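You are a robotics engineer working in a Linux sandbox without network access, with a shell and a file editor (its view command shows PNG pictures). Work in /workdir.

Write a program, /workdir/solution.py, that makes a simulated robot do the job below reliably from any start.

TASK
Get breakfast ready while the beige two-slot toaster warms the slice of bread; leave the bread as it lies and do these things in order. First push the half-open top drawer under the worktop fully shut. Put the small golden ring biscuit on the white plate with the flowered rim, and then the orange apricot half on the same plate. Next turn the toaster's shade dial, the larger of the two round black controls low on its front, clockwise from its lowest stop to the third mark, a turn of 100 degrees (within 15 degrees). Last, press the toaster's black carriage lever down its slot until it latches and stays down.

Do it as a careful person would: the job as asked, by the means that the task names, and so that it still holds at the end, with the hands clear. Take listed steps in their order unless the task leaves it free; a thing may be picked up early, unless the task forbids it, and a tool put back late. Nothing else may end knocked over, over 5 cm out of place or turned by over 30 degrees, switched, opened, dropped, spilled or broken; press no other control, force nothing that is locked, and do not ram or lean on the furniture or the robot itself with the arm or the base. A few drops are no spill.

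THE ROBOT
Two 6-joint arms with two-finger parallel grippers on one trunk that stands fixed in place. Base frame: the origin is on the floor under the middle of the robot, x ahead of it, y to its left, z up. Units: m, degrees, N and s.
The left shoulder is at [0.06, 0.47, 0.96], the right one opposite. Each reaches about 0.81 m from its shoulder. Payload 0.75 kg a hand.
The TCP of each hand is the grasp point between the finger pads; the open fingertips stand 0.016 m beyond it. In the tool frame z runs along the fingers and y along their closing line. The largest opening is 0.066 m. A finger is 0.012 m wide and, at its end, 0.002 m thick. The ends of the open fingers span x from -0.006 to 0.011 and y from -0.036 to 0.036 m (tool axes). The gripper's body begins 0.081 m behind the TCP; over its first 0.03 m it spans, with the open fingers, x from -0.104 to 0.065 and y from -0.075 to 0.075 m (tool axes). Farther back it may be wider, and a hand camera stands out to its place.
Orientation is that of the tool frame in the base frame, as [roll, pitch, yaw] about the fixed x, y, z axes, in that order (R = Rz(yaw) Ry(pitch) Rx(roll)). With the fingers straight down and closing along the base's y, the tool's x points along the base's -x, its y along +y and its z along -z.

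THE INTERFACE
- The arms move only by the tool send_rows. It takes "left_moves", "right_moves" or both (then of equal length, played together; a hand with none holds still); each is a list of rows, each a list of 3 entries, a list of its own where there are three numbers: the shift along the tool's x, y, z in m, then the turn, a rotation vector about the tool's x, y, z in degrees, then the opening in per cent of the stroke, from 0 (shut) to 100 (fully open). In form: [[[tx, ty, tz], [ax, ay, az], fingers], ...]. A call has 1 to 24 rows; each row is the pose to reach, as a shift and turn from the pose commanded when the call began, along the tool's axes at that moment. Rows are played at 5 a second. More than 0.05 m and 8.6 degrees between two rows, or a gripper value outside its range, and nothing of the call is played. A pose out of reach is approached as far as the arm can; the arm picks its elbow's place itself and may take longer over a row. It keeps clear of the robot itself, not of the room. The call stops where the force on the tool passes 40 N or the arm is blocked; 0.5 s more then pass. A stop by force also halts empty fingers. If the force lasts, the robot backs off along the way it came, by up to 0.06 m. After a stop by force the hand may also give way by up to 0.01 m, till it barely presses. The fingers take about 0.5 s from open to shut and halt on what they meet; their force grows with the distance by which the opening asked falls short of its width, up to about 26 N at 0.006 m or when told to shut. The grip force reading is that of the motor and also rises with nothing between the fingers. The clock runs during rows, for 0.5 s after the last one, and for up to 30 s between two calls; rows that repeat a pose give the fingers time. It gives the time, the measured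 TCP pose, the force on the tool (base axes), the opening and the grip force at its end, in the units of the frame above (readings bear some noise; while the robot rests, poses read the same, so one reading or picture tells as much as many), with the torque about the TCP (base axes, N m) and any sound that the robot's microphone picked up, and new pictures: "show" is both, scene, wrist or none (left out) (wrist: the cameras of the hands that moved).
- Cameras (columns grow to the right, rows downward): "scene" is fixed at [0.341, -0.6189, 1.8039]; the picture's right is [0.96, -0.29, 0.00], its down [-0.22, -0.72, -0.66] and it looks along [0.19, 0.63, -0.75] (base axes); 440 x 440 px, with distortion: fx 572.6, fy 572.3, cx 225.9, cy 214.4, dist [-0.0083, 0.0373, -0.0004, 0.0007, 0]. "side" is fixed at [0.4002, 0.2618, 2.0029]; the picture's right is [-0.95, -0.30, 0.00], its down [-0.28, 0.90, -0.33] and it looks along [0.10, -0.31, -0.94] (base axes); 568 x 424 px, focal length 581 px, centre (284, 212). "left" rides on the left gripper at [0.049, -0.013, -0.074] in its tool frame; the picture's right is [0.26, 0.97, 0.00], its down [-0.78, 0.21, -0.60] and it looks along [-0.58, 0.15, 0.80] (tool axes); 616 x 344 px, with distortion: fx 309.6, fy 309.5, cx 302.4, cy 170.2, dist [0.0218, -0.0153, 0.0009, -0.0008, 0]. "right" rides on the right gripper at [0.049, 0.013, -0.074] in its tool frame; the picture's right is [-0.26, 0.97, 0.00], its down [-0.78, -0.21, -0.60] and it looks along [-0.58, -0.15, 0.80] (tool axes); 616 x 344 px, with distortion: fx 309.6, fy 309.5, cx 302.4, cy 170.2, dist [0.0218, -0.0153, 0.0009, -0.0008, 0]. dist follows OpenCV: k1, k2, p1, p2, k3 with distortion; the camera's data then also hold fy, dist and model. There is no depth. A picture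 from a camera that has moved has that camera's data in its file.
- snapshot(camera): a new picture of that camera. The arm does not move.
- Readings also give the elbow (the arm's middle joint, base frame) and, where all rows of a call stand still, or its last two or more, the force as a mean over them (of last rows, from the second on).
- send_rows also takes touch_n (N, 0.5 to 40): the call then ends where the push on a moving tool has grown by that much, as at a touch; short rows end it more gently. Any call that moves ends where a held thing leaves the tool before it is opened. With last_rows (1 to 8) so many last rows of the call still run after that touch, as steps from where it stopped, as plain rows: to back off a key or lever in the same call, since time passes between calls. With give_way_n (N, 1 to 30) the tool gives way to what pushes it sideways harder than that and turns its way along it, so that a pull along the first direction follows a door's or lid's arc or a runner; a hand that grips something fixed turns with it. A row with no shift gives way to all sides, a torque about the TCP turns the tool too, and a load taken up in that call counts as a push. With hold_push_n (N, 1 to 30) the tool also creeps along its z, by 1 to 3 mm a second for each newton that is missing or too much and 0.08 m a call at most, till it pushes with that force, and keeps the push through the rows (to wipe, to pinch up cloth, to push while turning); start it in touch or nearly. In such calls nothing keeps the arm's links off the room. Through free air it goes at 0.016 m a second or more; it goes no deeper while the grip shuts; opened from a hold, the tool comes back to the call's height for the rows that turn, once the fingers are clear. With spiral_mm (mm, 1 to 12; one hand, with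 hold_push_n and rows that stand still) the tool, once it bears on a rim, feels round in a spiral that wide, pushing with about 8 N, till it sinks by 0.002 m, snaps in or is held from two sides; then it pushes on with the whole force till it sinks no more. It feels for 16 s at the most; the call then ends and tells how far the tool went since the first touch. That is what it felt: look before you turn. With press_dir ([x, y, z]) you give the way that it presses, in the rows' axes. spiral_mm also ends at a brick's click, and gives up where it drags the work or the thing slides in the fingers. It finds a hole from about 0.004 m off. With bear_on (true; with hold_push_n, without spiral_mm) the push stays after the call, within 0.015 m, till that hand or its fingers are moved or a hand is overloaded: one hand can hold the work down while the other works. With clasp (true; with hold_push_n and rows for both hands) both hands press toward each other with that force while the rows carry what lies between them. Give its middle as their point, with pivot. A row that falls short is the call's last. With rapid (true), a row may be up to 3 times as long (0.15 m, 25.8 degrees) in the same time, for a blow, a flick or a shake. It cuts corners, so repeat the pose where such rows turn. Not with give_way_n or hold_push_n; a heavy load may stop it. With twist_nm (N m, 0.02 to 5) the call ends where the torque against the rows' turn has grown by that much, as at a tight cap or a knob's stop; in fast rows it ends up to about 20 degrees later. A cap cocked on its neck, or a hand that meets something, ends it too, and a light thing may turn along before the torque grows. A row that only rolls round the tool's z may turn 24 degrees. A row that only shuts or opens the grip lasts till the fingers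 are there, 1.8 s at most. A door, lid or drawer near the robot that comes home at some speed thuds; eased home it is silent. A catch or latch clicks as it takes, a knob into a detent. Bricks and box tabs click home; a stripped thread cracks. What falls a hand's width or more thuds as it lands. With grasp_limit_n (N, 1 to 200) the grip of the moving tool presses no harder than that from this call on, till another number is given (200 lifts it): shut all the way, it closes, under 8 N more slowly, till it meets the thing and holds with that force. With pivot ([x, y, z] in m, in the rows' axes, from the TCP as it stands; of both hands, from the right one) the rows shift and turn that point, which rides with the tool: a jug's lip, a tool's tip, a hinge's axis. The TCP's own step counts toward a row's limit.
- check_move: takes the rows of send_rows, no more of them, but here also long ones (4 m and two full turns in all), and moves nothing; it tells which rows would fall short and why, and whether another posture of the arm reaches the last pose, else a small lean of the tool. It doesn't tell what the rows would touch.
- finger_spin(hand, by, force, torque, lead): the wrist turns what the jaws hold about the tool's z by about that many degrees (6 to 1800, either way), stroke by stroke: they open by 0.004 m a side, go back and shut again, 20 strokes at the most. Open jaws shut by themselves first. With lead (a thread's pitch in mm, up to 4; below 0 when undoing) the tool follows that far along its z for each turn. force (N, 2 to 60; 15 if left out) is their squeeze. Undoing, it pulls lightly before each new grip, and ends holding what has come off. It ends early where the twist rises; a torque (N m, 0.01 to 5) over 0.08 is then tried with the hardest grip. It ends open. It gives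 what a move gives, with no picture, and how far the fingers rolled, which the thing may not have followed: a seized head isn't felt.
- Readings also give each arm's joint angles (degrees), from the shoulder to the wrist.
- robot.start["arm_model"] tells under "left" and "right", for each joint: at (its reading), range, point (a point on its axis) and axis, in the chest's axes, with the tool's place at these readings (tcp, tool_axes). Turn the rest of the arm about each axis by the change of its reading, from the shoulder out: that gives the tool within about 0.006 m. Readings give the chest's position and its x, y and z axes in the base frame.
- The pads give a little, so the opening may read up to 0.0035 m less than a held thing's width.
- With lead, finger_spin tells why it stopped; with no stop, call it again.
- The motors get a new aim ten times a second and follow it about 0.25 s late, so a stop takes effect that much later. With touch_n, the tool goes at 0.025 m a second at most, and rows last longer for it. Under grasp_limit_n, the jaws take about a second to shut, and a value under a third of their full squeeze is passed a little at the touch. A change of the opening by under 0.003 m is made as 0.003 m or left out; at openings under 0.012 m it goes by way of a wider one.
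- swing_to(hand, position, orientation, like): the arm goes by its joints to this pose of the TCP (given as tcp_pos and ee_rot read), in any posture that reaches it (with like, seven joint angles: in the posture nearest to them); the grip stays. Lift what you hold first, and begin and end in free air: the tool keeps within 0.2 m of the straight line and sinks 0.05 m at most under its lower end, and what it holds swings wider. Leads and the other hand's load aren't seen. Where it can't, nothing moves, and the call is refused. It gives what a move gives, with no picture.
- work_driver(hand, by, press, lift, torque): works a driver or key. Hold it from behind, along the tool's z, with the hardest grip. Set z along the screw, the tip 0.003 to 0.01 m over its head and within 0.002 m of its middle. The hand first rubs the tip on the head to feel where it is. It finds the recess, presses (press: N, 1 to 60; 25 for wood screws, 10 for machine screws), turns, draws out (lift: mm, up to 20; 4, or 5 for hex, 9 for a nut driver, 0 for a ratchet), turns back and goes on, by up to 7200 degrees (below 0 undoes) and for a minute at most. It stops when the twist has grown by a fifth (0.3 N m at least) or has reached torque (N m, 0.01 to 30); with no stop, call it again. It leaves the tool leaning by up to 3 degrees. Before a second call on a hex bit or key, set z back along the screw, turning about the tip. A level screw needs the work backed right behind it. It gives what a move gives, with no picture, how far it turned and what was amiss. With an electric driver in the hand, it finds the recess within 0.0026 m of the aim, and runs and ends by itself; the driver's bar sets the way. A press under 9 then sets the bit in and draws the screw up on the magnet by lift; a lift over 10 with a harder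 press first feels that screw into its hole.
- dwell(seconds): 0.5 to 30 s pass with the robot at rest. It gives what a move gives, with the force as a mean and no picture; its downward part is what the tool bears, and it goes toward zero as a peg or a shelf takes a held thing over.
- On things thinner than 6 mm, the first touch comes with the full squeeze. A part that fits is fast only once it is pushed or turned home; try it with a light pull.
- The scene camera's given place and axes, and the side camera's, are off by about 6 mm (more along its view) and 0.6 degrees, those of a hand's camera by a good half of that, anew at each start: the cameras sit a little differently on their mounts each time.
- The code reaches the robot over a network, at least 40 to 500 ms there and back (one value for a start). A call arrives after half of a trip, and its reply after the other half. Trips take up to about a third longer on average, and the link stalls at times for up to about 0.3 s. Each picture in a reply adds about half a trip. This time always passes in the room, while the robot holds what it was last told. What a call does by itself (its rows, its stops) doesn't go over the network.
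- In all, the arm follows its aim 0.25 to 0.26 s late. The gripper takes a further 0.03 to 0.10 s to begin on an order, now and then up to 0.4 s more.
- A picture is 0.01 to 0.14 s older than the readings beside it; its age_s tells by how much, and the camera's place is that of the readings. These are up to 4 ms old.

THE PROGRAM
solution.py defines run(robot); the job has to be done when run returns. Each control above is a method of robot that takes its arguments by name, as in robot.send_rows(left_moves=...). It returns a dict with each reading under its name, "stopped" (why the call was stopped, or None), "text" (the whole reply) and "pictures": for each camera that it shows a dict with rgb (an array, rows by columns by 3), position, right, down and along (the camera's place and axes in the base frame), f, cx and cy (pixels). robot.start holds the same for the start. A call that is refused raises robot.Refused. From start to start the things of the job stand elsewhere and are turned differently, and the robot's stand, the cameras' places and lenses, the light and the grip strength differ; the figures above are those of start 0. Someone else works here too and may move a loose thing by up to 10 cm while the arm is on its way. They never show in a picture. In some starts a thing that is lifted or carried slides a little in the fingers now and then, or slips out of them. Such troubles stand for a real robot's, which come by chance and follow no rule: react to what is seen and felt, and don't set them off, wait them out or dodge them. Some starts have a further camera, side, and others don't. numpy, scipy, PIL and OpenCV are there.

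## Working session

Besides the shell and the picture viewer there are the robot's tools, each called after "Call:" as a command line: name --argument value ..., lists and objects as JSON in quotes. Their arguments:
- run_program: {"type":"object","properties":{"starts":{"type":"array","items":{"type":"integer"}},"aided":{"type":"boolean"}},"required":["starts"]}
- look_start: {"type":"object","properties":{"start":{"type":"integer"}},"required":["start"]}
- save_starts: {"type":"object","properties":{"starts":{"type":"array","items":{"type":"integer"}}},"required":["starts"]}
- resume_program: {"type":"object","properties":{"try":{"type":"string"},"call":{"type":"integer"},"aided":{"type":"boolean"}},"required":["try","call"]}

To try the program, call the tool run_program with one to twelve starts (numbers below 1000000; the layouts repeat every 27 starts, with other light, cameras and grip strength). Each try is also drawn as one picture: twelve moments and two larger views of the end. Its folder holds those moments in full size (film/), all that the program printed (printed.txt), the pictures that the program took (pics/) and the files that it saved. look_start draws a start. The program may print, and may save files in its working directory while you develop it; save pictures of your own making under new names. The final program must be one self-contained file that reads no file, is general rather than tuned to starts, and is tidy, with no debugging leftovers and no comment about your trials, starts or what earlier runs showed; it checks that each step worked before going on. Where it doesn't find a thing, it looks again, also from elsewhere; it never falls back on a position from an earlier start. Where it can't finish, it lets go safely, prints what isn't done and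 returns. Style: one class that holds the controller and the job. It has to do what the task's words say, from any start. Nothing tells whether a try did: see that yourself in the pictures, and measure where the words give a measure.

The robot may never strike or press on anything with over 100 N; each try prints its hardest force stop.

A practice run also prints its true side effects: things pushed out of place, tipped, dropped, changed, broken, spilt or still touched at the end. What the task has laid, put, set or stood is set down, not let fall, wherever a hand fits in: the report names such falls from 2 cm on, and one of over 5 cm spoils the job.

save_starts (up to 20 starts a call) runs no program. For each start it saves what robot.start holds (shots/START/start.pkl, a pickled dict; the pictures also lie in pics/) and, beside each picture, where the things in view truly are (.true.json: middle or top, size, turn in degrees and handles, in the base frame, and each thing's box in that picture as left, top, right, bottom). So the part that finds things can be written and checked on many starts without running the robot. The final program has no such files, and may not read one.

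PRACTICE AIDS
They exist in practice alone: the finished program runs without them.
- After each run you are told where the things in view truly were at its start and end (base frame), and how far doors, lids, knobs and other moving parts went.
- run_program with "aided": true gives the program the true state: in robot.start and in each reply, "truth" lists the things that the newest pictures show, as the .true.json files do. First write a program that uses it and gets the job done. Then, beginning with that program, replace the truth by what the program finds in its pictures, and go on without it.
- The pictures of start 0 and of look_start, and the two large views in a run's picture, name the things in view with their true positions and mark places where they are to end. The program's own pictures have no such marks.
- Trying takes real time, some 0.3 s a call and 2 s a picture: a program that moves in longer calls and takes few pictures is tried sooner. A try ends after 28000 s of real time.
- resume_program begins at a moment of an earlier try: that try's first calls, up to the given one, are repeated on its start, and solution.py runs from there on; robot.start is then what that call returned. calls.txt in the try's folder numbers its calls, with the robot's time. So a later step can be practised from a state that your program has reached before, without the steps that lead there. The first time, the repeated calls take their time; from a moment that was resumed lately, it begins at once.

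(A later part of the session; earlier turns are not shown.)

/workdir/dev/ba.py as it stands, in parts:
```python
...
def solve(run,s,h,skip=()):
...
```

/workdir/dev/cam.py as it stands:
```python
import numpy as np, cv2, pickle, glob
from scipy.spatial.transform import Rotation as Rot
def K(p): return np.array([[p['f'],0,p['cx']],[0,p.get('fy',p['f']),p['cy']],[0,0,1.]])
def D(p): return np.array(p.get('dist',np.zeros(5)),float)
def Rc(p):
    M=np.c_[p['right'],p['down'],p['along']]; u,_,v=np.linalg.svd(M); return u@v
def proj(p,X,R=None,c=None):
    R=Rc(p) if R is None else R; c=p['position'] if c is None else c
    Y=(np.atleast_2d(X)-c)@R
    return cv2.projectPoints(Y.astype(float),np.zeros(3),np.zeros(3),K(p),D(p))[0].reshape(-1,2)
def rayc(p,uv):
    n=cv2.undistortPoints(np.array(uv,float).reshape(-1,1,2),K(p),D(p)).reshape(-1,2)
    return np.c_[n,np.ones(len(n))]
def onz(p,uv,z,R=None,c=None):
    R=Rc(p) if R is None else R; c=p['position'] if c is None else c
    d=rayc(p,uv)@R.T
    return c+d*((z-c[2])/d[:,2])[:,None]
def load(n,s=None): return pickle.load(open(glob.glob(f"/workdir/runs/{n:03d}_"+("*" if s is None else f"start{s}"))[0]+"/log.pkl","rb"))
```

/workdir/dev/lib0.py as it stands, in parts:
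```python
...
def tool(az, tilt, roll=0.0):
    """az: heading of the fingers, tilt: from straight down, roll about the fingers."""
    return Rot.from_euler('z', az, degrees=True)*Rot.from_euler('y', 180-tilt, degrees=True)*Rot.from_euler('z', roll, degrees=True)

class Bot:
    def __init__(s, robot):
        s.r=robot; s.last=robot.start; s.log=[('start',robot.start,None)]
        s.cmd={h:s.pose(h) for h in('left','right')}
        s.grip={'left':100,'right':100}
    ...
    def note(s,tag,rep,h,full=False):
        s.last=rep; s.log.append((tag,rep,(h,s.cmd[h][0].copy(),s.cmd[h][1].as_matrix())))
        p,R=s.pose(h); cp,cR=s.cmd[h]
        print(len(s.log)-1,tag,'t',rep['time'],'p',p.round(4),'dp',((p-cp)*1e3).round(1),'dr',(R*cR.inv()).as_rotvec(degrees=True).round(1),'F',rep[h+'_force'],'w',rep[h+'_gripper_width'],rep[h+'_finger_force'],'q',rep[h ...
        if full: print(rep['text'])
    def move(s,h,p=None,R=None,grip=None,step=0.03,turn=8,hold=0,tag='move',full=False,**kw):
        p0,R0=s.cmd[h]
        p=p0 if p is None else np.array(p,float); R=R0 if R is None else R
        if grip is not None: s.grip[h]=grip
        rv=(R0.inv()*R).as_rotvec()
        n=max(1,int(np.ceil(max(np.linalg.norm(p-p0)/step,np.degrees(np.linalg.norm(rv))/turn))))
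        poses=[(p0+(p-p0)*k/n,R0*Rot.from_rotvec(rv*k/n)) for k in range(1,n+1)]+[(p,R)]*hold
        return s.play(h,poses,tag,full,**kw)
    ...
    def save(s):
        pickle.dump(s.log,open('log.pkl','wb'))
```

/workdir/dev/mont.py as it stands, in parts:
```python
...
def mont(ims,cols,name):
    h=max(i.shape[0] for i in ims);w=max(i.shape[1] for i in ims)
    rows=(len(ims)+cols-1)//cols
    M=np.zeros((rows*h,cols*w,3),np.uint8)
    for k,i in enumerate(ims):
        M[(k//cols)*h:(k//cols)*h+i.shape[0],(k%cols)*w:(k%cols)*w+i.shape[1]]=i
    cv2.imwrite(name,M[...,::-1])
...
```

```bash
cd /workdir; cat > dev/t1.py <<'E'
import sys; sys.path.insert(0,'dev')
from cam import *; from kin import *
from scipy.optimize import least_squares
np.set_printoptions(suppress=True,linewidth=200)
for s in (0,7,9):
    L=load(4,s); k=Kin(L[0][1],'right'); O=[o for o in pickle.load(open(f'dev/ba_4_{s}_right.pkl','rb')) if o['n']>20]
    def res(x):
        r=[]
        for o in O:
            q=np.array(o['rep']['right_joint angles'])[J]
            p0,R0=k.fk(q); p,R=k.fk(q+x[:6])
            mR=R0.inv()*Rot.from_matrix(o['R0'])*Rot.from_rotvec(x[6:9],degrees=True); mp=R0.inv().apply(o['c0']-p0)+x[9:12]*1e-3
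            G=Rot.from_rotvec(x[12:15],degrees=True); d=np.array([.69,-.12,.95])
            r.append(np.r_[((G*R*mR)*Rot.from_matrix(o['R']).inv()).as_rotvec(degrees=True)/0.2,(G.apply(p+R.apply(mp)-d)+d+x[15:18]*1e-3-o['c'])*1e3])
        return np.r_[np.ravel(r),x[:6]/3,x[6:9]/.3,x[9:12]/2,x[12:15]/.5,x[15:18]/1.5]
    f=least_squares(res,np.zeros(18),loss='soft_l1')
    r=res(f.x)[:6*len(O)].reshape(-1,6)
    print(s,'off',f.x[:6].round(2),'mount',f.x[6:12].round(2),'gauge',f.x[12:].round(2),'rms deg',(r[:,:3].std(0)*.2).round(2),'mm',r[:,3:].std(0).round(2))
print()
for s in (0,7,9):
  L=load(4,s)
  for h,idx in(('right',(1,2)),('left',(25,26))):
    k=Kin(L[0][1],h)
    for i in list(idx)+(list(range(27,33)) if h=='left' and s>0 else []):
        r=L[i][1]; q=np.array(r[h+'_joint angles'])[J]
        qc,e=k.ik(L[i][2][1],Rot.from_matrix(L[i][2][2]),q)
        Jm=k.fk(q,True)[2]; tau=Jm.T@np.r_[r[h+'_mean force'],r[h+'_torque']]
        print(s,h,i,'q-qc',(q-qc).round(2),'tau',tau.round(2))
E
python3 dev/t1.py
```

```text
0 off [ 1.61  0.09 -0.26 -3.31 -1.12  5.97] mount [-0.1   0.18  0.17 -1.51 -0.37 -2.23] gauge [ 0.06  1.03 -0.38 -1.32 -0.27  0.09] rms deg [0.08 0.09 0.08] mm [0.46 0.38 0.53]
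7 off [-1.76 -0.15  0.19  4.51  0.99 -0.61] mount [-0.18 -0.12 -0.09 -0.39 -0.62 -1.71] gauge [-0.24 -1.21  0.12 -0.04 -0.15  0.36] rms deg [0.13 0.09 0.1 ] mm [1.6  0.35 0.45]
9 off [-0.23 -0.42  0.62  1.13 -1.63  2.24] mount [ 0.14  0.   -0.02 -3.66  1.72 -4.28] gauge [ 0.07  0.41 -0.46 -3.31 -0.5   0.17] rms deg [0.14 0.13 0.07] mm [0.58 0.61 0.82]

0 right 1 q-qc [-0.01  0.    0.21 -0.14  0.68  0.01] tau [-0.42  1.66  5.28  0.08  3.5  -0.  ]
0 right 2 q-qc [ 0.17 -0.03  0.62 -0.52  0.17  0.37] tau [-0.2   3.15  6.28 -0.04  4.49  0.03]
0 left 25 q-qc [ 0.04 -0.05  0.05 -0.28  0.34  0.2 ] tau [-0.01  1.27  4.62  0.15  3.19  0.04]
0 left 26 q-qc [ 0.05 -0.1   0.32 -0.35  0.13  0.32] tau [-0.29  2.21  5.85 -0.01  3.72  0.01]
7 right 1 q-qc [ 0.41 -0.1   0.53 -0.45  0.44  0.24] tau [-0.31  1.81  5.35  0.15  3.27 -0.02]
7 right 2 q-qc [ 0.09 -0.04  0.37 -0.63  0.02  0.29] tau [-0.4   2.88  6.24 -0.08  4.45  0.02]
7 left 25 q-qc [ 0.02 -0.36  0.11 -0.18  0.92  0.38] tau [-0.25  1.97  5.84 -0.11  3.75  0.04]
7 left 26 q-qc [-0.17 -0.03 -0.01 -0.15  0.29 -0.01] tau [-0.07  2.58  6.51  0.1   3.96  0.08]
7 left 27 q-qc [ 0.28 -0.21  0.9  -0.23 -0.05 -0.3 ] tau [ 0.18  4.49  7.16  0.2   6.08 -0.02]
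7 left 28 q-qc [ 0.13  1.89 -0.28 -0.21  0.52  0.11] tau [ 0.23 -0.66 -6.11 -0.07 -4.22 -0.03]
7 left 29 q-qc [-0.03  1.42 -0.35  0.07  0.42 -0.32] tau [ 0.35 -1.01 -4.73 -0.06 -2.52 -0.03]
7 left 30 q-qc [-0.02  0.02  0.35  0.14  0.63 -0.35] tau [0.06 1.12 5.45 0.08 3.43 0.02]
7 left 31 q-qc [-0.13  2.42 -0.75  0.17  0.02 -0.32] tau [ 0.51  0.94 -4.64  0.02 -3.32 -0.01]
7 left 32 q-qc [-0.02  0.1   0.26 -0.15  0.15  0.04] tau [0.07 1.45 5.44 0.17 3.1  0.06]
9 right 1 q-qc [-0.   -0.51  0.94 -0.05 -0.05  0.03] tau [-0.38  1.7   5.5   0.02  3.62 -0.04]
9 right 2 q-qc [ 0.18  0.05  0.16 -0.43  0.34  0.28] tau [-0.24  3.02  6.4  -0.05  4.53  0.05]
9 left 25 q-qc [ 0.22 -0.15 -0.   -0.27  0.71  0.38] tau [-0.11  1.52  5.1   0.02  3.41  0.03]
9 left 26 q-qc [ 0.03 -0.12  0.18 -0.14  0.29  0.09] tau [0.04 1.84 5.54 0.12 3.53 0.03]
9 left 27 q-qc [ 0.15 -0.17 -0.73 -0.08  0.74 -0.08] tau [ 0.22 -2.8  -2.54  0.03 -0.56  0.03]
9 left 28 q-qc [-0.    1.84 -0.25  0.03  0.34 -0.35] tau [ 0.23  0.35 -4.8  -0.05 -2.98 -0.03]
9 left 29 q-qc [-0.06  0.14 -0.37 -0.36  0.33  0.18] tau [-0.49 -1.9  -3.01 -0.08 -1.03  0.04]
9 left 30 q-qc [-0.05 -0.4   0.59 -0.3   0.31  0.25] tau [-0.17  0.27  4.39  0.09  2.57  0.06]
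9 left 31 q-qc [-0.06  1.94 -0.37 -0.46 -0.17  0.28] tau [-0.11  1.49 -3.8  -0.1  -2.54 -0.05]
9 left 32 q-qc [ 0.05 -0.09  0.39 -0.25 -0.09  0.29] tau [ 0.29  0.75  4.42  0.02  2.13 -0.05]
```

```bash
cd /workdir; sed -i "s/^        print(len(s.log)-1,tag/        if s.verbose: print(len(s.log)-1,tag/; s/    def __init__(s, robot):/    verbose=False\n    def __init__(s, robot):/" dev/lib0.py
cat >> dev/lib0.py <<'E'
    def swing(s,h,p,R):
        rep=s.r.swing_to(hand=h,position=list(map(float,p)),orientation=R.as_euler('xyz',degrees=True).tolist(),like=s.last[h+'_joint angles'])
        s.cmd[h]=(np.array(p,float),R); s.note('swing',rep,h); return rep
E
cat > dev/e3.py <<'E'
def run(robot):
    b=Bot(robot); rng=np.random.default_rng(int(abs(robot.start['left_tcp_pos'][0])*1e4))
    try:
        for h,c,az,ti in(('right',[0.60,-0.16,1.01],0,58),('left',[0.62,0.25,1.0],-22,42)):
            b.swing(h,np.array(c)+[-0.12,0,0.06],tool(az,ti))
            b.move(h,hold=1)
            p=np.array(c)
            for k in range(70):
                a=rng.choice([0.003,0.008,0.03])
                p=np.clip(p+rng.uniform(-a,a,3),np.array(c)-0.03,np.array(c)+0.03)
                b.move(h,p,tool(az,ti),step=rng.choice([0.004,0.01,0.03]),hold=int(rng.choice([0,2])))
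                if k%10==9: b.note('dwell',robot.dwell(seconds=1.0),h); b.move(h,tag='zero')
            b.move(h,[0.3,0.47 if h=='left' else -0.47,1.158],tool(0,0))
        print(b.log[1][1]['text'][-300:])
    finally:
        b.save()
E
cat dev/lib0.py dev/e3.py > solution.py
```

```text
(no output)
```

Call:
run_program --starts '[7,9]' --aided true

```text
start 7: the program ran to its end; ended at 222 s after 175 calls; force stops 0; side effects: none; picture: runs/005_start7/film.png
truly, at the start (base frame, m): top right sink run drawer middle [0.732, -0.206, 0.778], slid to 0.09 (shut 0.0, open 0.475); ring biscuit middle [0.675, 0.249, 0.915], turned 114.0 degrees; floral plate middle [0.66, 0.1, 0.92], turned 90.0 degrees; apricot half middle [0.614, -0.105, 0.918], turned -175.0 degrees; toaster browning dial middle [0.692, -0.15, 0.948], turned to 0.0 degrees (shut 0.0, open 250.0); toaster lever middle [0.801, -0.12, 1.036], slid to -0.0 (shut 0.0, open 0.076); tongs middle [0.635, 0.506, 0.925], turned 90.0 degrees
truly, at the end (base frame, m): top right sink run drawer middle [0.732, -0.206, 0.778], slid to 0.09 (shut 0.0, open 0.475); ring biscuit middle [0.675, 0.249, 0.915], turned 114.0 degrees; floral plate middle [0.66, 0.1, 0.92], turned 90.0 degrees; apricot half middle [0.614, -0.105, 0.918], turned -175.0 degrees; toaster browning dial middle [0.692, -0.15, 0.948], turned to 0.0 degrees (shut 0.0, open 250.0); toaster lever middle [0.801, -0.12, 1.036], slid to -0.0 (shut 0.0, open 0.076); tongs middle [0.635, 0.506, 0.925], turned 90.0 degrees
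truly, parts that move: top right sink run drawer slides from 0 (shut) to 475 (open) mm: 90 at the start, 90 to 90 on the way, 90 at the end; toaster browning dial turns from 0 (shut) to 250 (open) degrees: 0 at the start, 0 to 0 on the way, 0 at the end; toaster lever slides from 0 (shut) to 76 (open) mm: -0 at the start, -0 to -0 on the way, -0 at the end; toaster cancel button slides from 0 (shut) to 2 (open) mm: -0 at the start, -0 to -0 on the way, -0 at the end; blender speed dial turns from 0 (shut) to 120 (open) degrees: 0 at the start, 0 to 0 on the way, 0 at the end; waffle iron switch slides from 0 (shut) to 14 (open) mm: -0 at the start, -0 to -0 on the way, -0 at the end; second right sink run drawer slides from 0 (shut) to 475 (open) mm: 0 at the start, 0 to 0 on the way, 0 at the end; waffle iron lid turns from 0 (shut) to 102 (open) degrees: -0 at the start, -0 to -0 on the way, -0 at the end
.6, 5.3]
right_torque: [-0.1, 0.16, -0.26]
right_gripper_width: 0.066
right_finger_force: 0.0
right_joint angles: [50.7, 9.4, 0.0, 94.3, -58.6, 50.2, 80.2]
right_elbow: [0.1281, -0.3862, 1.2463]
chest position: [-0.0001, 0.0001, 0.9599]
chest axes: [[1.0, 0.0, 0.0], [0.0, 1.0, 0.0], [0.0, 0.0, 1.0]]

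start 9: the program ran to its end; ended at 245 s after 175 calls; force stops 0; side effects: none; picture: runs/005_start9/film.png
truly, at the start (base frame, m): top right sink run drawer middle [0.732, -0.206, 0.778], slid to 0.09 (shut 0.0, open 0.475); ring biscuit middle [0.601, 0.28, 0.915], turned 114.0 degrees; floral plate middle [0.66, 0.1, 0.92], turned 90.0 degrees; apricot half middle [0.599, -0.073, 0.918], turned 55.0 degrees; toaster browning dial middle [0.692, -0.15, 0.948], turned to 0.0 degrees (shut 0.0, open 250.0); toaster lever middle [0.801, -0.12, 1.036], slid to -0.0 (shut 0.0, open 0.076); tongs middle [0.635, 0.506, 0.925], turned 90.0 degrees
truly, at the end (base frame, m): top right sink run drawer middle [0.732, -0.206, 0.778], slid to 0.09 (shut 0.0, open 0.475); ring biscuit middle [0.601, 0.28, 0.915], turned 114.0 degrees; floral plate middle [0.66, 0.1, 0.92], turned 90.0 degrees; apricot half middle [0.599, -0.073, 0.918], turned 55.0 degrees; toaster browning dial middle [0.692, -0.15, 0.948], turned to 0.0 degrees (shut 0.0, open 250.0); toaster lever middle [0.801, -0.12, 1.036], slid to -0.0 (shut 0.0, open 0.076); tongs middle [0.635, 0.506, 0.925], turned 90.0 degrees
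truly, parts that move: top right sink run drawer slides from 0 (shut) to 475 (open) mm: 90 at the start, 90 to 90 on the way, 90 at the end; toaster browning dial turns from 0 (shut) to 250 (open) degrees: 0 at the start, 0 to 0 on the way, 0 at the end; toaster lever slides from 0 (shut) to 76 (open) mm: -0 at the start, -0 to -0 on the way, -0 at the end; blender speed dial turns from 0 (shut) to 120 (open) degrees: 0 at the start, 0 to 0 on the way, 0 at the end; waffle iron switch slides from 0 (shut) to 14 (open) mm: -0 at the start, -0 to -0 on the way, -0 at the end; waffle iron lid turns from 0 (shut) to 102 (open) degrees: -0 at the start, -0 to -0 on the way, -0 at the end; second right sink run drawer slides from 0 (shut) to 475 (open) mm: 0 at the start, 0 to 0 on the way, 0 at the end; right hot plate heat dial turns from 210 (shut) to 0 (open) degrees: 210 at the start, 210 to 210 on the way, 210 at the end
 -0.4, 5.1]
right_torque: [-0.11, 0.13, -0.27]
right_gripper_width: 0.0659
right_finger_force: 0.0
right_joint angles: [50.8, 9.2, 0.0, 94.5, -58.7, 50.2, 80.2]
right_elbow: [0.128, -0.3869, 1.2468]
chest position: [0.0, 0.0001, 0.9599]
chest axes: [[1.0, 0.0, 0.0], [0.0, 1.0, 0.0], [0.0, 0.0, 1.0]]
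```

```bash
cd /workdir; cat > dev/plot.py <<'E'
import numpy as np, cv2
def scatter(series,title='',w=440,h=300,lines=False):
    im=np.full((h,w,3),255,np.uint8); X=np.concatenate([s[0] for s in series]); Y=np.concatenate([s[1] for s in series])
    x0,x1,y0,y1=X.min(),X.max()+1e-9,Y.min(),Y.max()+1e-9
    f=lambda x,y:(int(45+(x-x0)/(x1-x0)*(w-55)),int(h-25-(y-y0)/(y1-y0)*(h-45)))
    for t in np.linspace(0,1,5):
        cv2.putText(im,f'{y0+t*(y1-y0):.2f}',(0,f(x0,y0+t*(y1-y0))[1]),0,.35,(0,0,0)); cv2.putText(im,f'{x0+t*(x1-x0):.2f}',(f(x0+t*(x1-x0),y0)[0]-20,h-8),0,.35,(0,0,0))
    if y0<0<y1: cv2.line(im,f(x0,0),f(x1,0),(200,200,200))
    if x0<0<x1: cv2.line(im,f(0,y0),f(0,y1),(200,200,200))
    for s,c in zip(series,[(220,0,0),(0,0,220),(0,150,0),(200,120,0),(150,0,150),(0,150,150)]*5):
        P=[f(x,y) for x,y in zip(*s)]
        for p in P: cv2.circle(im,p,2,c,-1)
        if lines:
            for a,b in zip(P,P[1:]): cv2.line(im,a,b,c)
    cv2.putText(im,title,(50,12),0,.45,(0,0,0)); return im
E
cat > dev/t1.py <<'E'
import sys; sys.path.insert(0,'dev')
from cam import *; from kin import *; from plot import *; from mont import mont
np.set_printoptions(suppress=True,linewidth=200)
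S=[[] for _ in range(6)]; T=[[] for _ in range(6)]
for s in (7,9):
  L=load(5,s)
  for h in('right','left'):
    k=Kin(L[0][1],h); Q=[];C=[];E=[];tags=[]
    for t,r,c in L[1:]:
        if c[0]!=h: continue
        q=np.array(r[h+'_joint angles'])[J]
        p,R=k.fk(q); E.append((p-r[h+'_tcp_pos'])*1e3)
        qc,e=k.ik(c[1],Rot.from_matrix(c[2]),q)
        Q.append(q);C.append(qc);tags.append(t)
    Q=np.array(Q)[:-1];C=np.array(C)[:-1]
    print(s,h,'fk err',np.mean(E,0).round(1),np.std(E,0).round(1))
    for i,t in enumerate(tags[:-1]):
        if t in('dwell','zero') and i<27: print('  ',t,(Q[i]-Q[i-1]).round(1))
    for j in range(6):
        S[j].append((np.clip(C[1:,j]-Q[:-1,j],-4,4),(Q-C)[1:,j])); T[j].append((np.arange(len(Q)),(Q-C)[:,j]))
mont([scatter(S[j],f'joint {j}: (q-qc) vs (qc - q_prev)',560,400) for j in range(6)],3,'dev/a.png')
E
python3 dev/t1.py
```

```text
7 right fk err [-0.1  0.2 -0.1] [0.2 0.3 0.4]
   dwell [ 0.   0.   0.2 -0.2  0.   0.2]
   zero [0. 0. 0. 0. 0. 0.]
   dwell [ 0.   0.  -0.1  0.   0.   0. ]
   zero [ 0.   0.  -0.1  0.   0.   0. ]
7 left fk err [-0.   0.1 -0.1] [0.2 0.3 0.4]
   dwell [ 0.  -0.1  0.1  0.   0.   0. ]
   zero [0.  0.  0.1 0.  0.  0. ]
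   dwell [-0.1  0.1 -0.2  0.1  0.  -0.1]
   zero [ 0.   0.  -0.1  0.   0.   0. ]
9 right fk err [-0.1  0.  -0.1] [0.2 0.3 0.4]
   dwell [ 0.1  0.   0.1 -0.2  0.   0.2]
   zero [ 0.   0.   0.1  0.  -0.1  0. ]
   dwell [0.  0.1 0.  0.  0.  0. ]
   zero [ 0.   0.  -0.1  0.   0.   0. ]
9 left fk err [ 0.   0.  -0.1] [0.2 0.3 0.4]
   dwell [0.  0.  0.1 0.  0.  0. ]
   zero [0. 0. 0. 0. 0. 0.]
   dwell [ 0.   0.1 -0.1  0.   0.  -0.1]
   zero [ 0.   0.  -0.1  0.   0.   0. ]
```

View /workdir/dev/a.png

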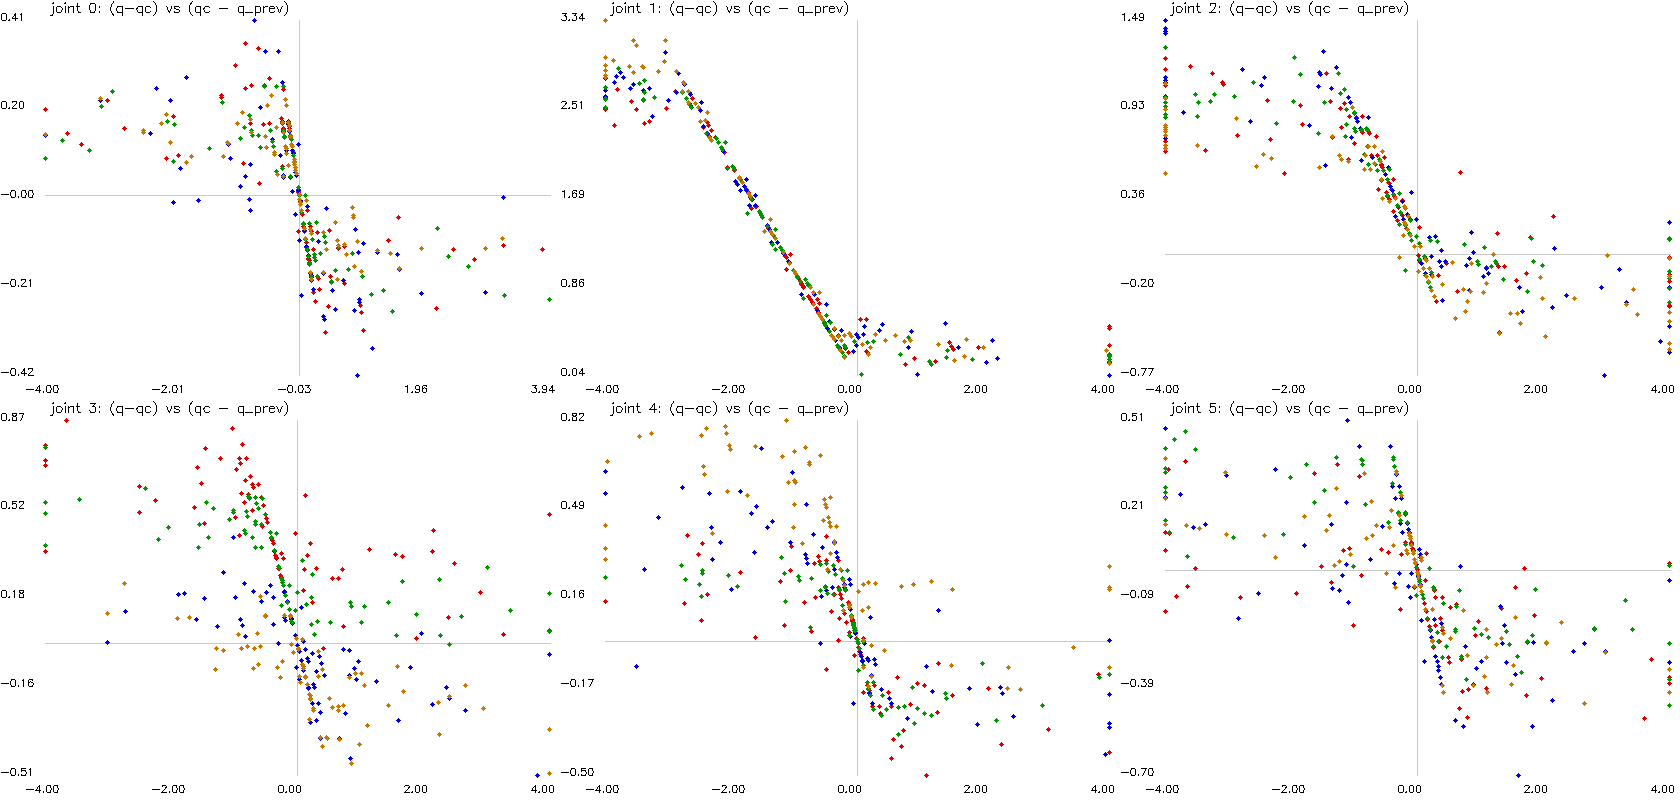

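```bash
cd /workdir; cat > dev/lib1.py <<'E'
import pickle, numpy as np, cv2
from scipy.spatial.transform import Rotation
np.set_printoptions(suppress=True,linewidth=200)
JOINTS=[0,1,3,4,5,6]
LAG_LOW=np.array([-0.15,0.3,-0.2,-0.2,-0.25,-0.22]); LAG_HIGH=np.array([0.15,2.7,0.95,0.2,0.4,0.22])
def rot(v): return cv2.Rodrigues(np.radians(np.asarray(v,float)))[0]
def rotvec(R): return Rotation.from_matrix(R).as_rotvec(degrees=True)
def tool(az,tilt,roll=0): return rot([0,0,az])@rot([0,180-tilt,0])@rot([0,0,roll])
class Bot:
    def __init__(s,robot):
        s.r=robot; s.last=robot.start; s.log=[('start',robot.start,None)]; s.out=open('out.txt','w')
        s.m={}; s.cmd={}; s.off={}; s.grip={}
        for h in('left','right'):
            m=robot.start['arm_model'][h]; c=np.array(robot.start['chest position']); ax=np.array(m['axis'])[JOINTS]
            s.m[h]=(np.array(m['at'])[JOINTS],np.array(m['point'])[JOINTS]+c,ax/np.linalg.norm(ax,axis=1)[:,None],np.array(m['tcp'])+c,Rotation.from_matrix(np.array(m['tool_axes']).T).as_matrix())
            s.cmd[h]=s.q(h); s.off[h]=np.zeros(6); s.grip[h]=100
    def q(s,h): return np.array(s.last[h+'_joint angles'])[JOINTS]
    def fk(s,h,q,jac=False):
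        at,pt,ax,tcp,R0=s.m[h]; R=np.eye(3); t=np.zeros(3); A=[];P=[]
        for i in range(6):
            A.append(R@ax[i]); P.append(R@pt[i]+t); R=R@rot(ax[i]*(q[i]-at[i])); t=P[-1]-R@pt[i]
        p=R@tcp+t
        if jac: return p,R@R0,np.r_[np.cross(A,p-np.array(P)).T,np.array(A).T]
        return p,R@R0
    def ik(s,h,p,R,q):
        q=np.array(q,float)
        for _ in range(60):
            a,B,J=s.fk(h,q,True); e=np.r_[p-a,np.radians(rotvec(R@B.T))]
            if np.abs(e).max()<2e-5: return q
            d=np.linalg.solve(J.T@J+1e-5*np.eye(6),J.T@e); q+=np.degrees(d*min(1,.3/np.abs(d).max()))
        raise ValueError(f'out of reach {p}')
    def pose(s,h): return s.fk(h,s.q(h)+s.off[h])
    def note(s,tag,rep,h,goal=None):
        s.last=rep; s.log.append((tag,rep,(h,s.cmd[h].copy())))
        p,R=s.pose(h)
        extra=[l for l in rep['text'].split('\n') if not l.startswith(('left','right','chest','time'))]
        tr={t['name'][8:13] if 'toaster' in t['name'] else 'drawer':t['now'] for t in rep.get('truth',[]) if t['name'] in('toaster lever','toaster browning dial','top right sink run drawer')}
        print(len(s.log)-1,tag,(p*1e3).round(1),'' if goal is None else ((p-goal)*1e3).round(1),'lag',(s.q(h)-s.cmd[h]).round(1),'F',np.round(rep[h+'_force']),'w',rep[h+'_gripper_width'],rep[h+'_finger_force'],*tr.values(),*extra,file=s.out)
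    def swing(s,h,p,R):
        q=s.ik(h,np.array(p),R,s.q(h)); like=np.zeros(7); like[JOINTS]=q
        rep=s.r.swing_to(hand=h,position=list(map(float,p)),orientation=Rotation.from_matrix(R).as_euler('xyz',degrees=True).tolist(),like=like.tolist())
        s.cmd[h]=q; s.note('swing',rep,h)
    def line(s,h,p,R=None,step=0.02,turn=6):
        p0,R0=s.pose(h); R=R0 if R is None else R; p=np.array(p,float); rv=rotvec(R0.T@R)
        n=max(1,int(np.ceil(max(np.linalg.norm(p-p0)/step,np.linalg.norm(rv)/turn))))
        return [(p0+(p-p0)*k/n,R0@rot(rv*k/n)) for k in range(1,n+1)]
    def follow(s,h,poses,tag='move',hold=0,**kw):
        q=s.q(h); lag=q-s.cmd[h]; aims=[]; at=q.copy()
        for p,R in poses:
            q=s.ik(h,p,R,q+s.off[h])-s.off[h]; d=q-at
            lag=np.where(d>0.1,LAG_LOW,np.where(d<-0.1,LAG_HIGH,np.clip(lag,LAG_LOW,LAG_HIGH))); at=np.where(np.abs(d)>0.1,q,at)
            aims.append(q-lag)
        return s.send(h,aims+aims[-1:]*hold,tag,poses[-1][0],**kw)
    def move(s,h,p,R=None,step=0.02,turn=6,**kw): return s.follow(h,s.line(h,p,R,step,turn),**kw)
    def send(s,h,aims,tag,goal=None,grip=None,show=None,**kw):
        if grip is not None: s.grip[h]=grip
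        full=[]; a=s.cmd[h]
        for b in aims:
            (p0,R0),(p1,R1)=s.fk(h,a),s.fk(h,b)
            n=max(1,int(np.ceil(max(np.linalg.norm(p1-p0)/0.045,np.linalg.norm(rotvec(R0.T@R1))/8))))
            full+=[a+(b-a)*k/n for k in range(1,n+1)]; a=b
        while full:
            part,full=full[:24],full[24:]; p0,R0=s.fk(h,s.cmd[h]); rows=[]
            for q in part:
                p,R=s.fk(h,q); rows.append([(R0.T@(p-p0)).tolist(),rotvec(R0.T@R).tolist(),s.grip[h]])
            k=dict(kw)
            if show and not full: k['show']=show
            rep=s.r.send_rows(**{h+'_moves':rows},**k); s.cmd[h]=part[-1]
            if rep['stopped']: s.last=rep; s.cmd[h]=s.q(h)
            s.note(tag,rep,h,goal)
            if rep['stopped']: break
        return rep
    def shove(s,h,d,n=1,tag='shove',**kw):
        p,R=s.fk(h,s.cmd[h])
        return s.send(h,[s.ik(h,p+np.array(d)*k/n,R,s.cmd[h]) for k in range(1,n+1)],tag,**kw)
    def hands(s,h,g,n=3,**kw): return s.send(h,[s.cmd[h]]*n,'grip',grip=g,**kw)
    def save(s):
        s.out.close(); pickle.dump(s.log,open('log.pkl','wb'))
E
cat > dev/e4.py <<'E'
def run(robot):
    b=Bot(robot); h='right'; b.off[h]=np.array([-0.23,-0.42,0.62,1.13,-1.63,2.24])
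    try:
        b.swing(h,[0.36,-0.36,1.06],tool(10,20))
        b.move(h,[0.33,-0.30,0.98],tool(0,20),show='wrist')
        b.move(h,[0.36,-0.22,0.90],tool(0,35),show='wrist')
        b.move(h,[0.40,-0.22,0.84],tool(0,55),show='wrist')
        b.move(h,[0.44,-0.206,0.835],tool(10,72),show='both',grip=0)
        b.move(h,[0.49,-0.206,0.835],step=0.01,show='both')
        for k in range(16): b.shove(h,[0.01,0,0],2,show='both' if k in(4,11,15) else None)
        b.move(h,[0.42,-0.22,0.84],tool(0,55),show='both',grip=100)
        b.move(h,[0.36,-0.22,0.90],tool(0,35),show='wrist')
        b.move(h,[0.40,-0.28,1.0],tool(15,35),show='wrist')
        b.move(h,[0.60,-0.28,0.98],tool(20,42))
        b.move(h,[0.63,-0.27,0.94],step=0.01,show='wrist')
        for k in range(12): b.shove(h,[0,0,-0.003])
        b.move(h,[0.63,-0.27,0.95],step=0.01)
        b.move(h,[0.63,-0.27,0.90],step=0.004,touch_n=3,show='wrist')
        b.shove(h,[0,0,0])
        for k in range(8): b.shove(h,[0,0,0.004])
        b.move(h,[0.58,-0.2,1.05],tool(10,55),grip=0)
        b.move(h,[0.60,-0.12,1.11],tool(10,55))
        b.move(h,[0.668,-0.12,1.105],step=0.01,show='both')
        for k in range(16): b.shove(h,[0,0,-0.01],2,show='both' if k in(3,8,13) else None)
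        b.move(h,b.pose(h)[0]+[-0.02,0,0.02],step=0.01)
        b.move(h,[0.57,-0.15,1.02],tool(0,55),grip=100,show='both')
    finally:
        b.save()
E
cat dev/lib1.py dev/e4.py > solution.py
```

```text
(no output)
```

Call:
run_program --starts '[9]' --aided true

```text
start 9: the program ran to its end; ended at 94 s after 71 calls; force stops 5, the hardest at 50 N; side effects: none; picture: runs/006_start9/film.png
truly, at the start (base frame, m): top right sink run drawer middle [0.732, -0.206, 0.778], slid to 0.09 (shut 0.0, open 0.475); ring biscuit middle [0.601, 0.28, 0.915], turned 114.0 degrees; floral plate middle [0.66, 0.1, 0.92], turned 90.0 degrees; apricot half middle [0.599, -0.073, 0.918], turned 55.0 degrees; toaster browning dial middle [0.692, -0.15, 0.948], turned to 0.0 degrees (shut 0.0, open 250.0); toaster lever middle [0.801, -0.12, 1.036], slid to -0.0 (shut 0.0, open 0.076); tongs middle [0.635, 0.506, 0.925], turned 90.0 degrees
truly, at the end (base frame, m): top right sink run drawer middle [0.822, -0.206, 0.778], slid to 0.0 (shut 0.0, open 0.475); ring biscuit middle [0.601, 0.28, 0.915], turned 114.0 degrees; floral plate middle [0.66, 0.1, 0.92], turned 90.0 degrees; apricot half middle [0.599, -0.073, 0.918], turned 55.0 degrees; toaster browning dial middle [0.691, -0.15, 0.948], turned to 0.0 degrees (shut 0.0, open 250.0); toaster lever middle [0.801, -0.12, 1.036], slid to -0.0 (shut 0.0, open 0.076); toaster cancel button middle [0.695, -0.09, 0.948], slid to -0.0 (shut 0.0, open 0.002); toaster middle [0.832, -0.12, 1.005], turned -90.0 degrees; slice of bread middle [0.899, -0.165, 1.106]; blender speed dial middle [0.857, -0.37, 0.995], turned to 0.0 degrees (shut 0.0, open 120.0); waffle iron switch middle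 [0.76, 0.16, 0.928], slid to -0.0 (shut 0.0, open 0.014); tongs middle [0.635, 0.506, 0.925], turned 90.0 degrees; blender middle [0.95, -0.37, 0.985], turned -90.0 degrees
truly, parts that move: top right sink run drawer slides from 0 (shut) to 475 (open) mm: 90 at the start, 0 to 90 on the way, 0 at the end; toaster browning dial turns from 0 (shut) to 250 (open) degrees: 0 at the start, 0 to 0 on the way, 0 at the end; toaster lever slides from 0 (shut) to 76 (open) mm: -0 at the start, -0 to 31.6 on the way, -0 at the end; toaster cancel button slides from 0 (shut) to 2 (open) mm: -0 at the start, -0 to -0 on the way, -0 at the end; second right sink run drawer slides from 0 (shut) to 475 (open) mm: 0 at the start, 0 to 0 on the way, 0 at the end; blender speed dial turns from 0 (shut) to 120 (open) degrees: 0 at the start, 0 to 0 on the way, 0 at the end; waffle iron switch slides from 0 (shut) to 14 (open) mm: -0 at the start, -0 to -0 on the way, -0 at the end; third right sink run drawer slides from 0 (shut) to 475 (open) mm: 0 at the start, 0 to 0 on the way, 0 at the end
```

```bash
cd /workdir; cat runs/006*/out.txt | sed 's/  */ /g' | cut -c1-260
```

```text
1 swing [ 362. -357.1 1056. ] lag [-0.1 0.9 -0.2 0.1 0.5 -0. ] F [8. 2. 7.] w 0.0659 0.0 0.09 0.0 -0.0
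2 move [ 328.7 -300.8 981.4] [-1.3 -0.8 1.4] lag [-0.1 -0.4 0.2 0.1 0.2 -0.3] F [2. 0. 8.] w 0.0659 0.1 0.09 0.0 -0.0
3 move [ 359.5 -219.5 902.7] [-0.5 0.5 2.7] lag [-0.1 -0.2 1. 0.4 0.4 0.2] F [ -7. -11. 1.] w 0.0659 0.0 0.09 0.0 -0.0
4 move [ 399.9 -220. 841.6] [-0.1 0. 1.6] lag [-0.2 -0. -0.2 0.7 -0.4 -0.5] F [3. 3. 6.] w 0.0659 0.0 0.09 0.0 -0.0
5 move [ 441.3 -204.3 836.6] [1.3 1.7 1.6] lag [ 0.2 0.1 0.5 0.5 -0.6 -0.5] F [-7. -8. 8.] w 0.0 17.1 0.09 0.0 -0.0
6 move [ 490.9 -204. 836.4] [0.9 2. 1.4] lag [ 0.2 0.2 0.6 0.4 -0.1 0.3] F [-9. -6. 8.] w 0.0 17.3 0.09 0.0 -0.0
7 shove [ 501. -204.7 836.3] lag [0.2 0.2 0.7 0.4 0.1 0.4] F [-9. -7. 7.] w 0.0 17.4 0.09 0.0 -0.0
8 shove [ 510.5 -204.5 835.9] lag [0.1 0.1 0.8 0.3 0. 0.4] F [-10. -8. 7.] w 0.0 17.6 0.09 0.0 -0.0
9 shove [ 519.4 -204.4 836.4] lag [ 0.3 -0. 0.9 0.6 0.1 0.3] F [-15. -9. 10.] w 0.0 17.1 0.083 0.0 -0.0
10 shove [ 529.4 -203.7 835.4] lag [ 0.3 0.1 0.9 0.5 -0. 0.4] F [-16. -8. 10.] w 0.0 17.4 0.0726 0.0 -0.0
11 shove [ 539.4 -203.8 835.6] lag [0.2 0. 0.9 0.4 0.1 0.4] F [-17. -9. 9.] w 0.0 17.5 0.0628 0.0 -0.0
12 shove [ 549.4 -203.6 834.5] lag [0.3 0.2 0.9 0.5 0.1 0.3] F [-17. -10. 10.] w 0.0 17.0 0.0526 0.0 -0.0
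13 shove [ 559.4 -202.3 834.1] lag [0.3 0.3 0.7 0.5 0.1 0.3] F [-16. -9. 10.] w 0.0 16.8 0.0422 0.0 -0.0
14 shove [ 569.2 -202.9 833.9] lag [ 0.3 0.2 0.9 0.6 -0. 0.3] F [-17. -9. 9.] w 0.0 16.8 0.0328 0.0 -0.0
15 shove [ 579.3 -202.1 834.8] lag [0.3 0.1 0.8 0.5 0. 0.3] F [-17. -9. 8.] w 0.0 17.1 0.0225 0.0 -0.0
16 shove [ 589.2 -201.9 834.4] lag [0.3 0.1 0.9 0.3 0. 0.3] F [-15. -8. 7.] w 0.0 17.6 0.0125 0.0 -0.0
17 shove [ 600. -202.8 833.1] lag [0.1 0.3 0.8 0.3 0. 0.4] F [-13. -7. 7.] w 0.0 17.1 0.0 0.0 -0.0 heard: click
18 shove [ 602. -199.8 832.7] lag [0. 0. 0. 0. 0. 0.] F [-0. 1. -0.] w 0.0 0.1 -0.0 0.0 -0.0 stops so far: 1, the hardest at 44 N stopped in row 2 (right hand): the force on the tool passed its limit at 44 N (the readings are from after the stop); the commande
19 shove [ 602. -198.5 831.5] lag [0. 0. 0. 0. 0. 0.] F [-5. -1. 1.] w 0.0008 1.5 -0.0 0.0 -0.0 stops so far: 2, the hardest at 44 N stopped in row 2 (right hand): the force on the tool passed its limit at 40 N (the readings are from after the stop); the comma
20 shove [ 602. -196.3 830.6] lag [0. 0. 0. 0. 0. 0.] F [-5. -0. 1.] w 0.0013 1.1 -0.0 0.0 -0.0 stops so far: 3, the hardest at 50 N stopped in row 2 (right hand): the force on the tool passed its limit at 50 N (the readings are from after the stop); the comma
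21 shove [ 601.8 -193.3 830.3] lag [0. 0. 0. 0. 0. 0.] F [ 1. 1. -1.] w 0.0 0.0 0.0 0.0 -0.0 stops so far: 4, the hardest at 50 N stopped in row 2 (right hand): the force on the tool passed its limit at 40 N (the readings are from after the stop); the commande
22 shove [ 602.3 -193.1 829.4] lag [0. 0. 0. 0. 0. 0.] F [-3. -0. 2.] w 0.0008 1.4 -0.0 0.0 -0.0 stops so far: 5, the hardest at 50 N stopped in row 2 (right hand): the force on the tool passed its limit at 40 N (the readings are from after the stop); the comm
23 move [ 423.8 -217.3 853.5] [ 3.8 2.7 13.5] lag [-0.3 1.1 -0.1 -1.6 0.1 1.1] F [ 10. 8. -10.] w 0.0659 0.1 0.0 0.0 -0.0 stops so far: 5, the hardest at 50 N
24 move [ 363.2 -217.8 913.9] [ 3.2 2.2 13.9] lag [ 0. 0.9 1. -2. -0.4 1.5] F [ 1. -1. -10.] w 0.0659 0.0 0.0 0.0 -0.0 stops so far: 5, the hardest at 50 N
25 move [ 399.1 -280.7 1014.2] [-0.9 -0.7 14.2] lag [ 0.3 0.6 1.1 -0.8 -0.5 0.5] F [ 1. 0. -10.] w 0.0659 0.2 0.0 0.0 -0.0 stops so far: 5, the hardest at 50 N
26 move [ 599.4 -280.2 993.9] [-0.6 -0.2 13.9] lag [ 0. -1.1 1. 0.5 -0.4 -0.5] F [-18. -5. -3.] w 0.0659 0.1 0.0 0.0 -0.0 stops so far: 5, the hardest at 50 N
27 move [ 631.7 -267.7 956. ] [ 1.7 2.3 16. ] lag [ 0.1 -0.9 0.5 0.7 0.3 -0.7] F [-15. -5. 0.] w 0.0659 0.1 0.0 0.0 -0.0 stops so far: 5, the hardest at 50 N
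28 shove [ 632.8 -267.2 955.1] lag [ 0.1 -0.9 0.3 0.7 0.3 -0.7] F [-9. -3. 2.] w 0.0659 0.1 0.0 0.0 -0.0 stops so far: 5, the hardest at 50 N
29 shove [ 633.7 -267. 952.9] lag [ 0.1 -0.8 0. 0.7 0.4 -0.7] F [-6. -2. 3.] w 0.0659 0.2 0.0 0.0 -0.0 stops so far: 5, the hardest at 50 N
30 shove [ 635.2 -267.5 952.1] lag [-0. -0.8 -0.2 0.8 0.3 -0.8] F [0. 1. 5.] w 0.0659 0.0 0.0 0.0 -0.0 stops so far: 5, the hardest at 50 N
31 shove [ 635.9 -267.4 950.5] lag [-0. -0.9 -0.4 0.8 0.3 -0.9] F [2. 2. 6.] w 0.0659 0.0 0.0 0.0 -0.0 stops so far: 5, the hardest at 50 N
32 shove [ 635.8 -267.5 947.4] lag [-0. -0.9 -0.3 0.7 0.2 -0.8] F [4. 2. 6.] w 0.0659 0.0 0.0 0.0 -0.0 stops so far: 5, the hardest at 50 N
33 shove [ 635.7 -267.7 943.2] lag [-0. -0.8 -0.2 0.7 0.2 -0.8] F [4. 2. 6.] w 0.0659 0.0 0.0 0.0 -0.0 stops so far: 5, the hardest at 50 N
34 shove [ 636.2 -267.3 940.8] lag [-0. -0.8 -0.5 0.9 0.4 -1.1] F [2. 2. 6.] w 0.0659 0.2 0.0 0.0 -0.0 stops so far: 5, the hardest at 50 N
35 shove [ 636.3 -267.4 938. ] lag [-0. -0.8 -0.4 0.8 0.2 -1. ] F [3. 2. 7.] w 0.0659 0.1 0.0 0.0 -0.0 stops so far: 5, the hardest at 50 N
36 shove [ 636.4 -267.4 934.8] lag [-0. -0.8 -0.5 0.8 0.4 -1. ] F [3. 2. 6.] w 0.0659 0.2 0.0 0.0 -0.0 stops so far: 5, the hardest at 50 N
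37 shove [ 636.2 -267.5 931.7] lag [-0. -0.8 -0.4 0.9 0.3 -1.1] F [3. 2. 7.] w 0.0659 0.0 0.0 0.0 -0.0 stops so far: 5, the hardest at 50 N
38 shove [ 636.8 -267.4 929.1] lag [-0. -0.8 -0.5 0.8 0.3 -1. ] F [4. 1. 6.] w 0.0659 0.1 0.0 0.0 -0.0 stops so far: 5, the hardest at 50 N
39 shove [ 636.8 -267.5 927.3] lag [-0. -0.9 -0.4 0.8 0.1 -1. ] F [5. 1. 9.] w 0.0659 0.0 0.0 0.0 -0.0 stops so far: 5, the hardest at 50 N
40 move [ 630.1 -269. 962.1] [ 0.1 1. 12.1] lag [-0. 1.6 -0.2 0.8 -0.5 -0.9] F [20. 7. -3.] w 0.0659 0.0 0.0 0.0 -0.0 stops so far: 5, the hardest at 50 N
41 move [ 630.9 -269. 963.5] [ 0.9 1. 63.5] lag [0. 0. 0. 0. 0. 0.] F [10. 4. 4.] w 0.0659 0.0 0.0 0.0 -0.0 stops so far: 5, the hardest at 50 N stopped in row 1 (right hand): the force on the tool changed by as much as was asked; the commanded pose now lies o
42 shove [ 630.5 -267.5 963.6] lag [ 0. 0. 0. 1.3 0. -1.4] F [7. 3. 2.] w 0.0659 0.0 0.0 0.0 -0.0 stops so far: 5, the hardest at 50 N
43 shove [ 629.1 -267.8 961.9] lag [ 0. 0.3 0.5 1.5 -0.2 -1.5] F [ 0. 0. -3.] w 0.0659 0.1 0.0 0.0 -0.0 stops so far: 5, the hardest at 50 N
44 shove [ 628.4 -268. 961.3] lag [ 0. 0.6 0.7 1.4 -0.4 -1.6] F [-2. -0. -6.] w 0.0659 0.0 0.0 0.0 -0.0 stops so far: 5, the hardest at 50 N
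45 shove [ 627.4 -269.4 959.8] lag [-0.1 0.8 1.1 1.4 -0.4 -1.6] F [-3. -1. -8.] w 0.0659 0.0 0.0 0.0 -0.0 stops so far: 5, the hardest at 50 N
46 shove [ 627.8 -269.2 961.7] lag [-0.1 1.1 1. 1.4 -0.4 -1.6] F [ -3. -1. -10.] w 0.0659 0.0 0.0 0.0 -0.0 stops so far: 5, the hardest at 50 N
47 shove [ 627.8 -269.1 963.9] lag [-0.1 1.3 1. 1.3 -0.3 -1.6] F [ -2. -1. -10.] w 0.0659 0.1 0.0 0.0 -0.0 stops so far: 5, the hardest at 50 N
48 shove [ 627.4 -269.1 966.5] lag [-0.1 1.3 1.1 1.4 -0.3 -1.6] F [ -0. 1. -10.] w 0.0659 0.2 0.0 0.0 -0.0 stops so far: 5, the hardest at 50 N
49 shove [ 627.6 -268.8 971.6] lag [-0.1 1.2 1. 1.4 -0.2 -1.7] F [-1. -0. -9.] w 0.0659 0.0 0.0 0.0 -0.0 stops so far: 5, the hardest at 50 N
50 shove [ 627.6 -268.8 973.9] lag [-0.1 1.4 1. 1.4 -0.2 -1.6] F [ -1. 0. -10.] w 0.0659 0.0 0.0 0.0 -0.0 stops so far: 5, the hardest at 50 N
51 move [ 576.6 -201.9 1067.2] [-3.4 -1.9 17.2] lag [-0.2 0.7 1.4 0.3 -0.7 -0.4] F [ 2. -2. -9.] w 0.0 17.2 0.0 0.0 -0.0 stops so far: 5, the hardest at 50 N
52 move [ 593.8 -122.3 1123.7] [-6.2 -2.3 13.7] lag [ 0.1 -1.9 2.7 -0.9 -1.1 1.2] F [-18. -16. -10.] w 0.0 17.4 0.0 0.0 -0.0 stops so far: 5, the hardest at 50 N
53 move [ 662.5 -121.4 1122.4] [-5.5 -1.4 17.4] lag [ 0.3 -3.2 5. -0.8 -2.2 1. ] F [-23. -18. -9.] w 0.0 17.4 0.0 0.0 -0.0 stops so far: 5, the hardest at 50 N
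54 shove [ 664.6 -119.5 1100. ] lag [ 0.3 -1. 2.6 -0.5 -1.2 0.3] F [17. 14. 8.] w 0.0 17.1 0.0 0.0 -0.0 stops so far: 5, the hardest at 50 N
55 shove [ 665.4 -118.7 1083.8] lag [ 0.3 -0.1 1.9 -0.4 -0.9 0.1] F [27. 22. 11.] w 0.0 17.8 0.0 0.0 -0.0 stops so far: 5, the hardest at 50 N
56 shove [ 665.2 -119.1 1082.8] lag [ 0.3 -0.3 0.9 -0.4 -0.7 -0.1] F [24. 18. 12.] w 0.0 17.3 0.0 0.0 -0.0 stops so far: 5, the hardest at 50 N
57 shove [ 664.1 -119. 1078.8] lag [ 0.4 -0.7 0.8 -0.7 -0.7 0.1] F [21. 18. 13.] w 0.0 17.2 0.0 0.0 0.0024 stops so far: 5, the hardest at 50 N
58 shove [ 663.7 -118.9 1074.3] lag [ 0.4 -1. 0.6 -0.7 -0.7 0.1] F [19. 15. 14.] w 0.0 17.4 0.0 0.0 0.0071 stops so far: 5, the hardest at 50 N
59 shove [ 663.5 -119.3 1069.1] lag [ 0.4 -1.3 0.4 -0.8 -0.7 0. ] F [18. 15. 15.] w 0.0 17.8 0.0 0.0 0.012 stops so far: 5, the hardest at 50 N
60 shove [ 663.1 -119.2 1062.8] lag [ 0.4 -1.6 0.5 -0.8 -0.9 0.1] F [16. 14. 15.] w 0.0 17.2 0.0 0.0 0.0174 stops so far: 5, the hardest at 50 N
61 shove [ 662.7 -118.7 1057.1] lag [ 0.5 -1.8 0.1 -1. -0.5 0.1] F [13. 13. 15.] w 0.0 17.1 0.0 0.0 0.0222 stops so far: 5, the hardest at 50 N
62 shove [ 662.7 -118.5 1051.6] lag [ 0.5 -2. -0.1 -1. -0.5 0. ] F [ 9. 11. 17.] w 0.0 17.2 0.0 0.0 0.0273 stops so far: 5, the hardest at 50 N
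63 shove [ 662.3 -118.8 1046. ] lag [ 0.5 -2.5 0.1 -1.1 -0.6 0.2] F [ 6. 10. 18.] w 0.0 17.2 0.0 0.0 0.0316 stops so far: 5, the hardest at 50 N
64 shove [ 662.7 -122.3 1014.9] lag [ 0.2 -1.5 1.1 -0.6 -0.3 0.3] F [3. 3. 6.] w 0.0 17.8 0.0 0.0 -0.0 stops so far: 5, the hardest at 50 N
65 shove [ 662.9 -122.2 1005.5] lag [ 0.2 -1.5 1. -0.7 -0.3 0.4] F [4. 3. 6.] w 0.0 17.5 0.0 0.0 -0.0 stops so far: 5, the hardest at 50 N
66 shove [ 663. -122.2 995.4] lag [ 0.2 -1.5 1. -0.7 -0.2 0.4] F [3. 3. 6.] w 0.0 16.6 0.0 0.0 -0.0 stops so far: 5, the hardest at 50 N
67 shove [ 663.4 -121.9 986.2] lag [ 0.2 -1.4 0.7 -0.7 -0.2 0.3] F [4. 4. 6.] w 0.0 17.1 0.0 0.0 -0.0 stops so far: 5, the hardest at 50 N
68 shove [ 663.3 -121.9 974.2] lag [ 0.2 -1.3 0.8 -0.7 -0.2 0.3] F [3. 3. 6.] w 0.0 17.9 0.0 0.0 -0.0 stops so far: 5, the hardest at 50 N
69 shove [ 663.5 -121.7 965.7] lag [ 0.2 -1.4 0.7 -0.7 -0.1 0.4] F [3. 3. 6.] w 0.0 17.8 0.0 0.0 -0.0 stops so far: 5, the hardest at 50 N
70 move [ 641.7 -123.1 997.7] [-1.9 -1.3 12. ] lag [-0.2 1.2 0.5 0.4 -0.6 -0.7] F [22. 15. -2.] w 0.0 17.7 0.0 0.0 -0.0 stops so far: 5, the hardest at 50 N
71 move [ 567.7 -150.5 1033.3] [-2.3 -0.5 13.3] lag [-0. 1.2 0.4 -0.6 -0.7 0.2] F [16. 15. -1.] w 0.0659 0.0 0.0 0.0 -0.0 stops so far: 5, the hardest at 50 N
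```

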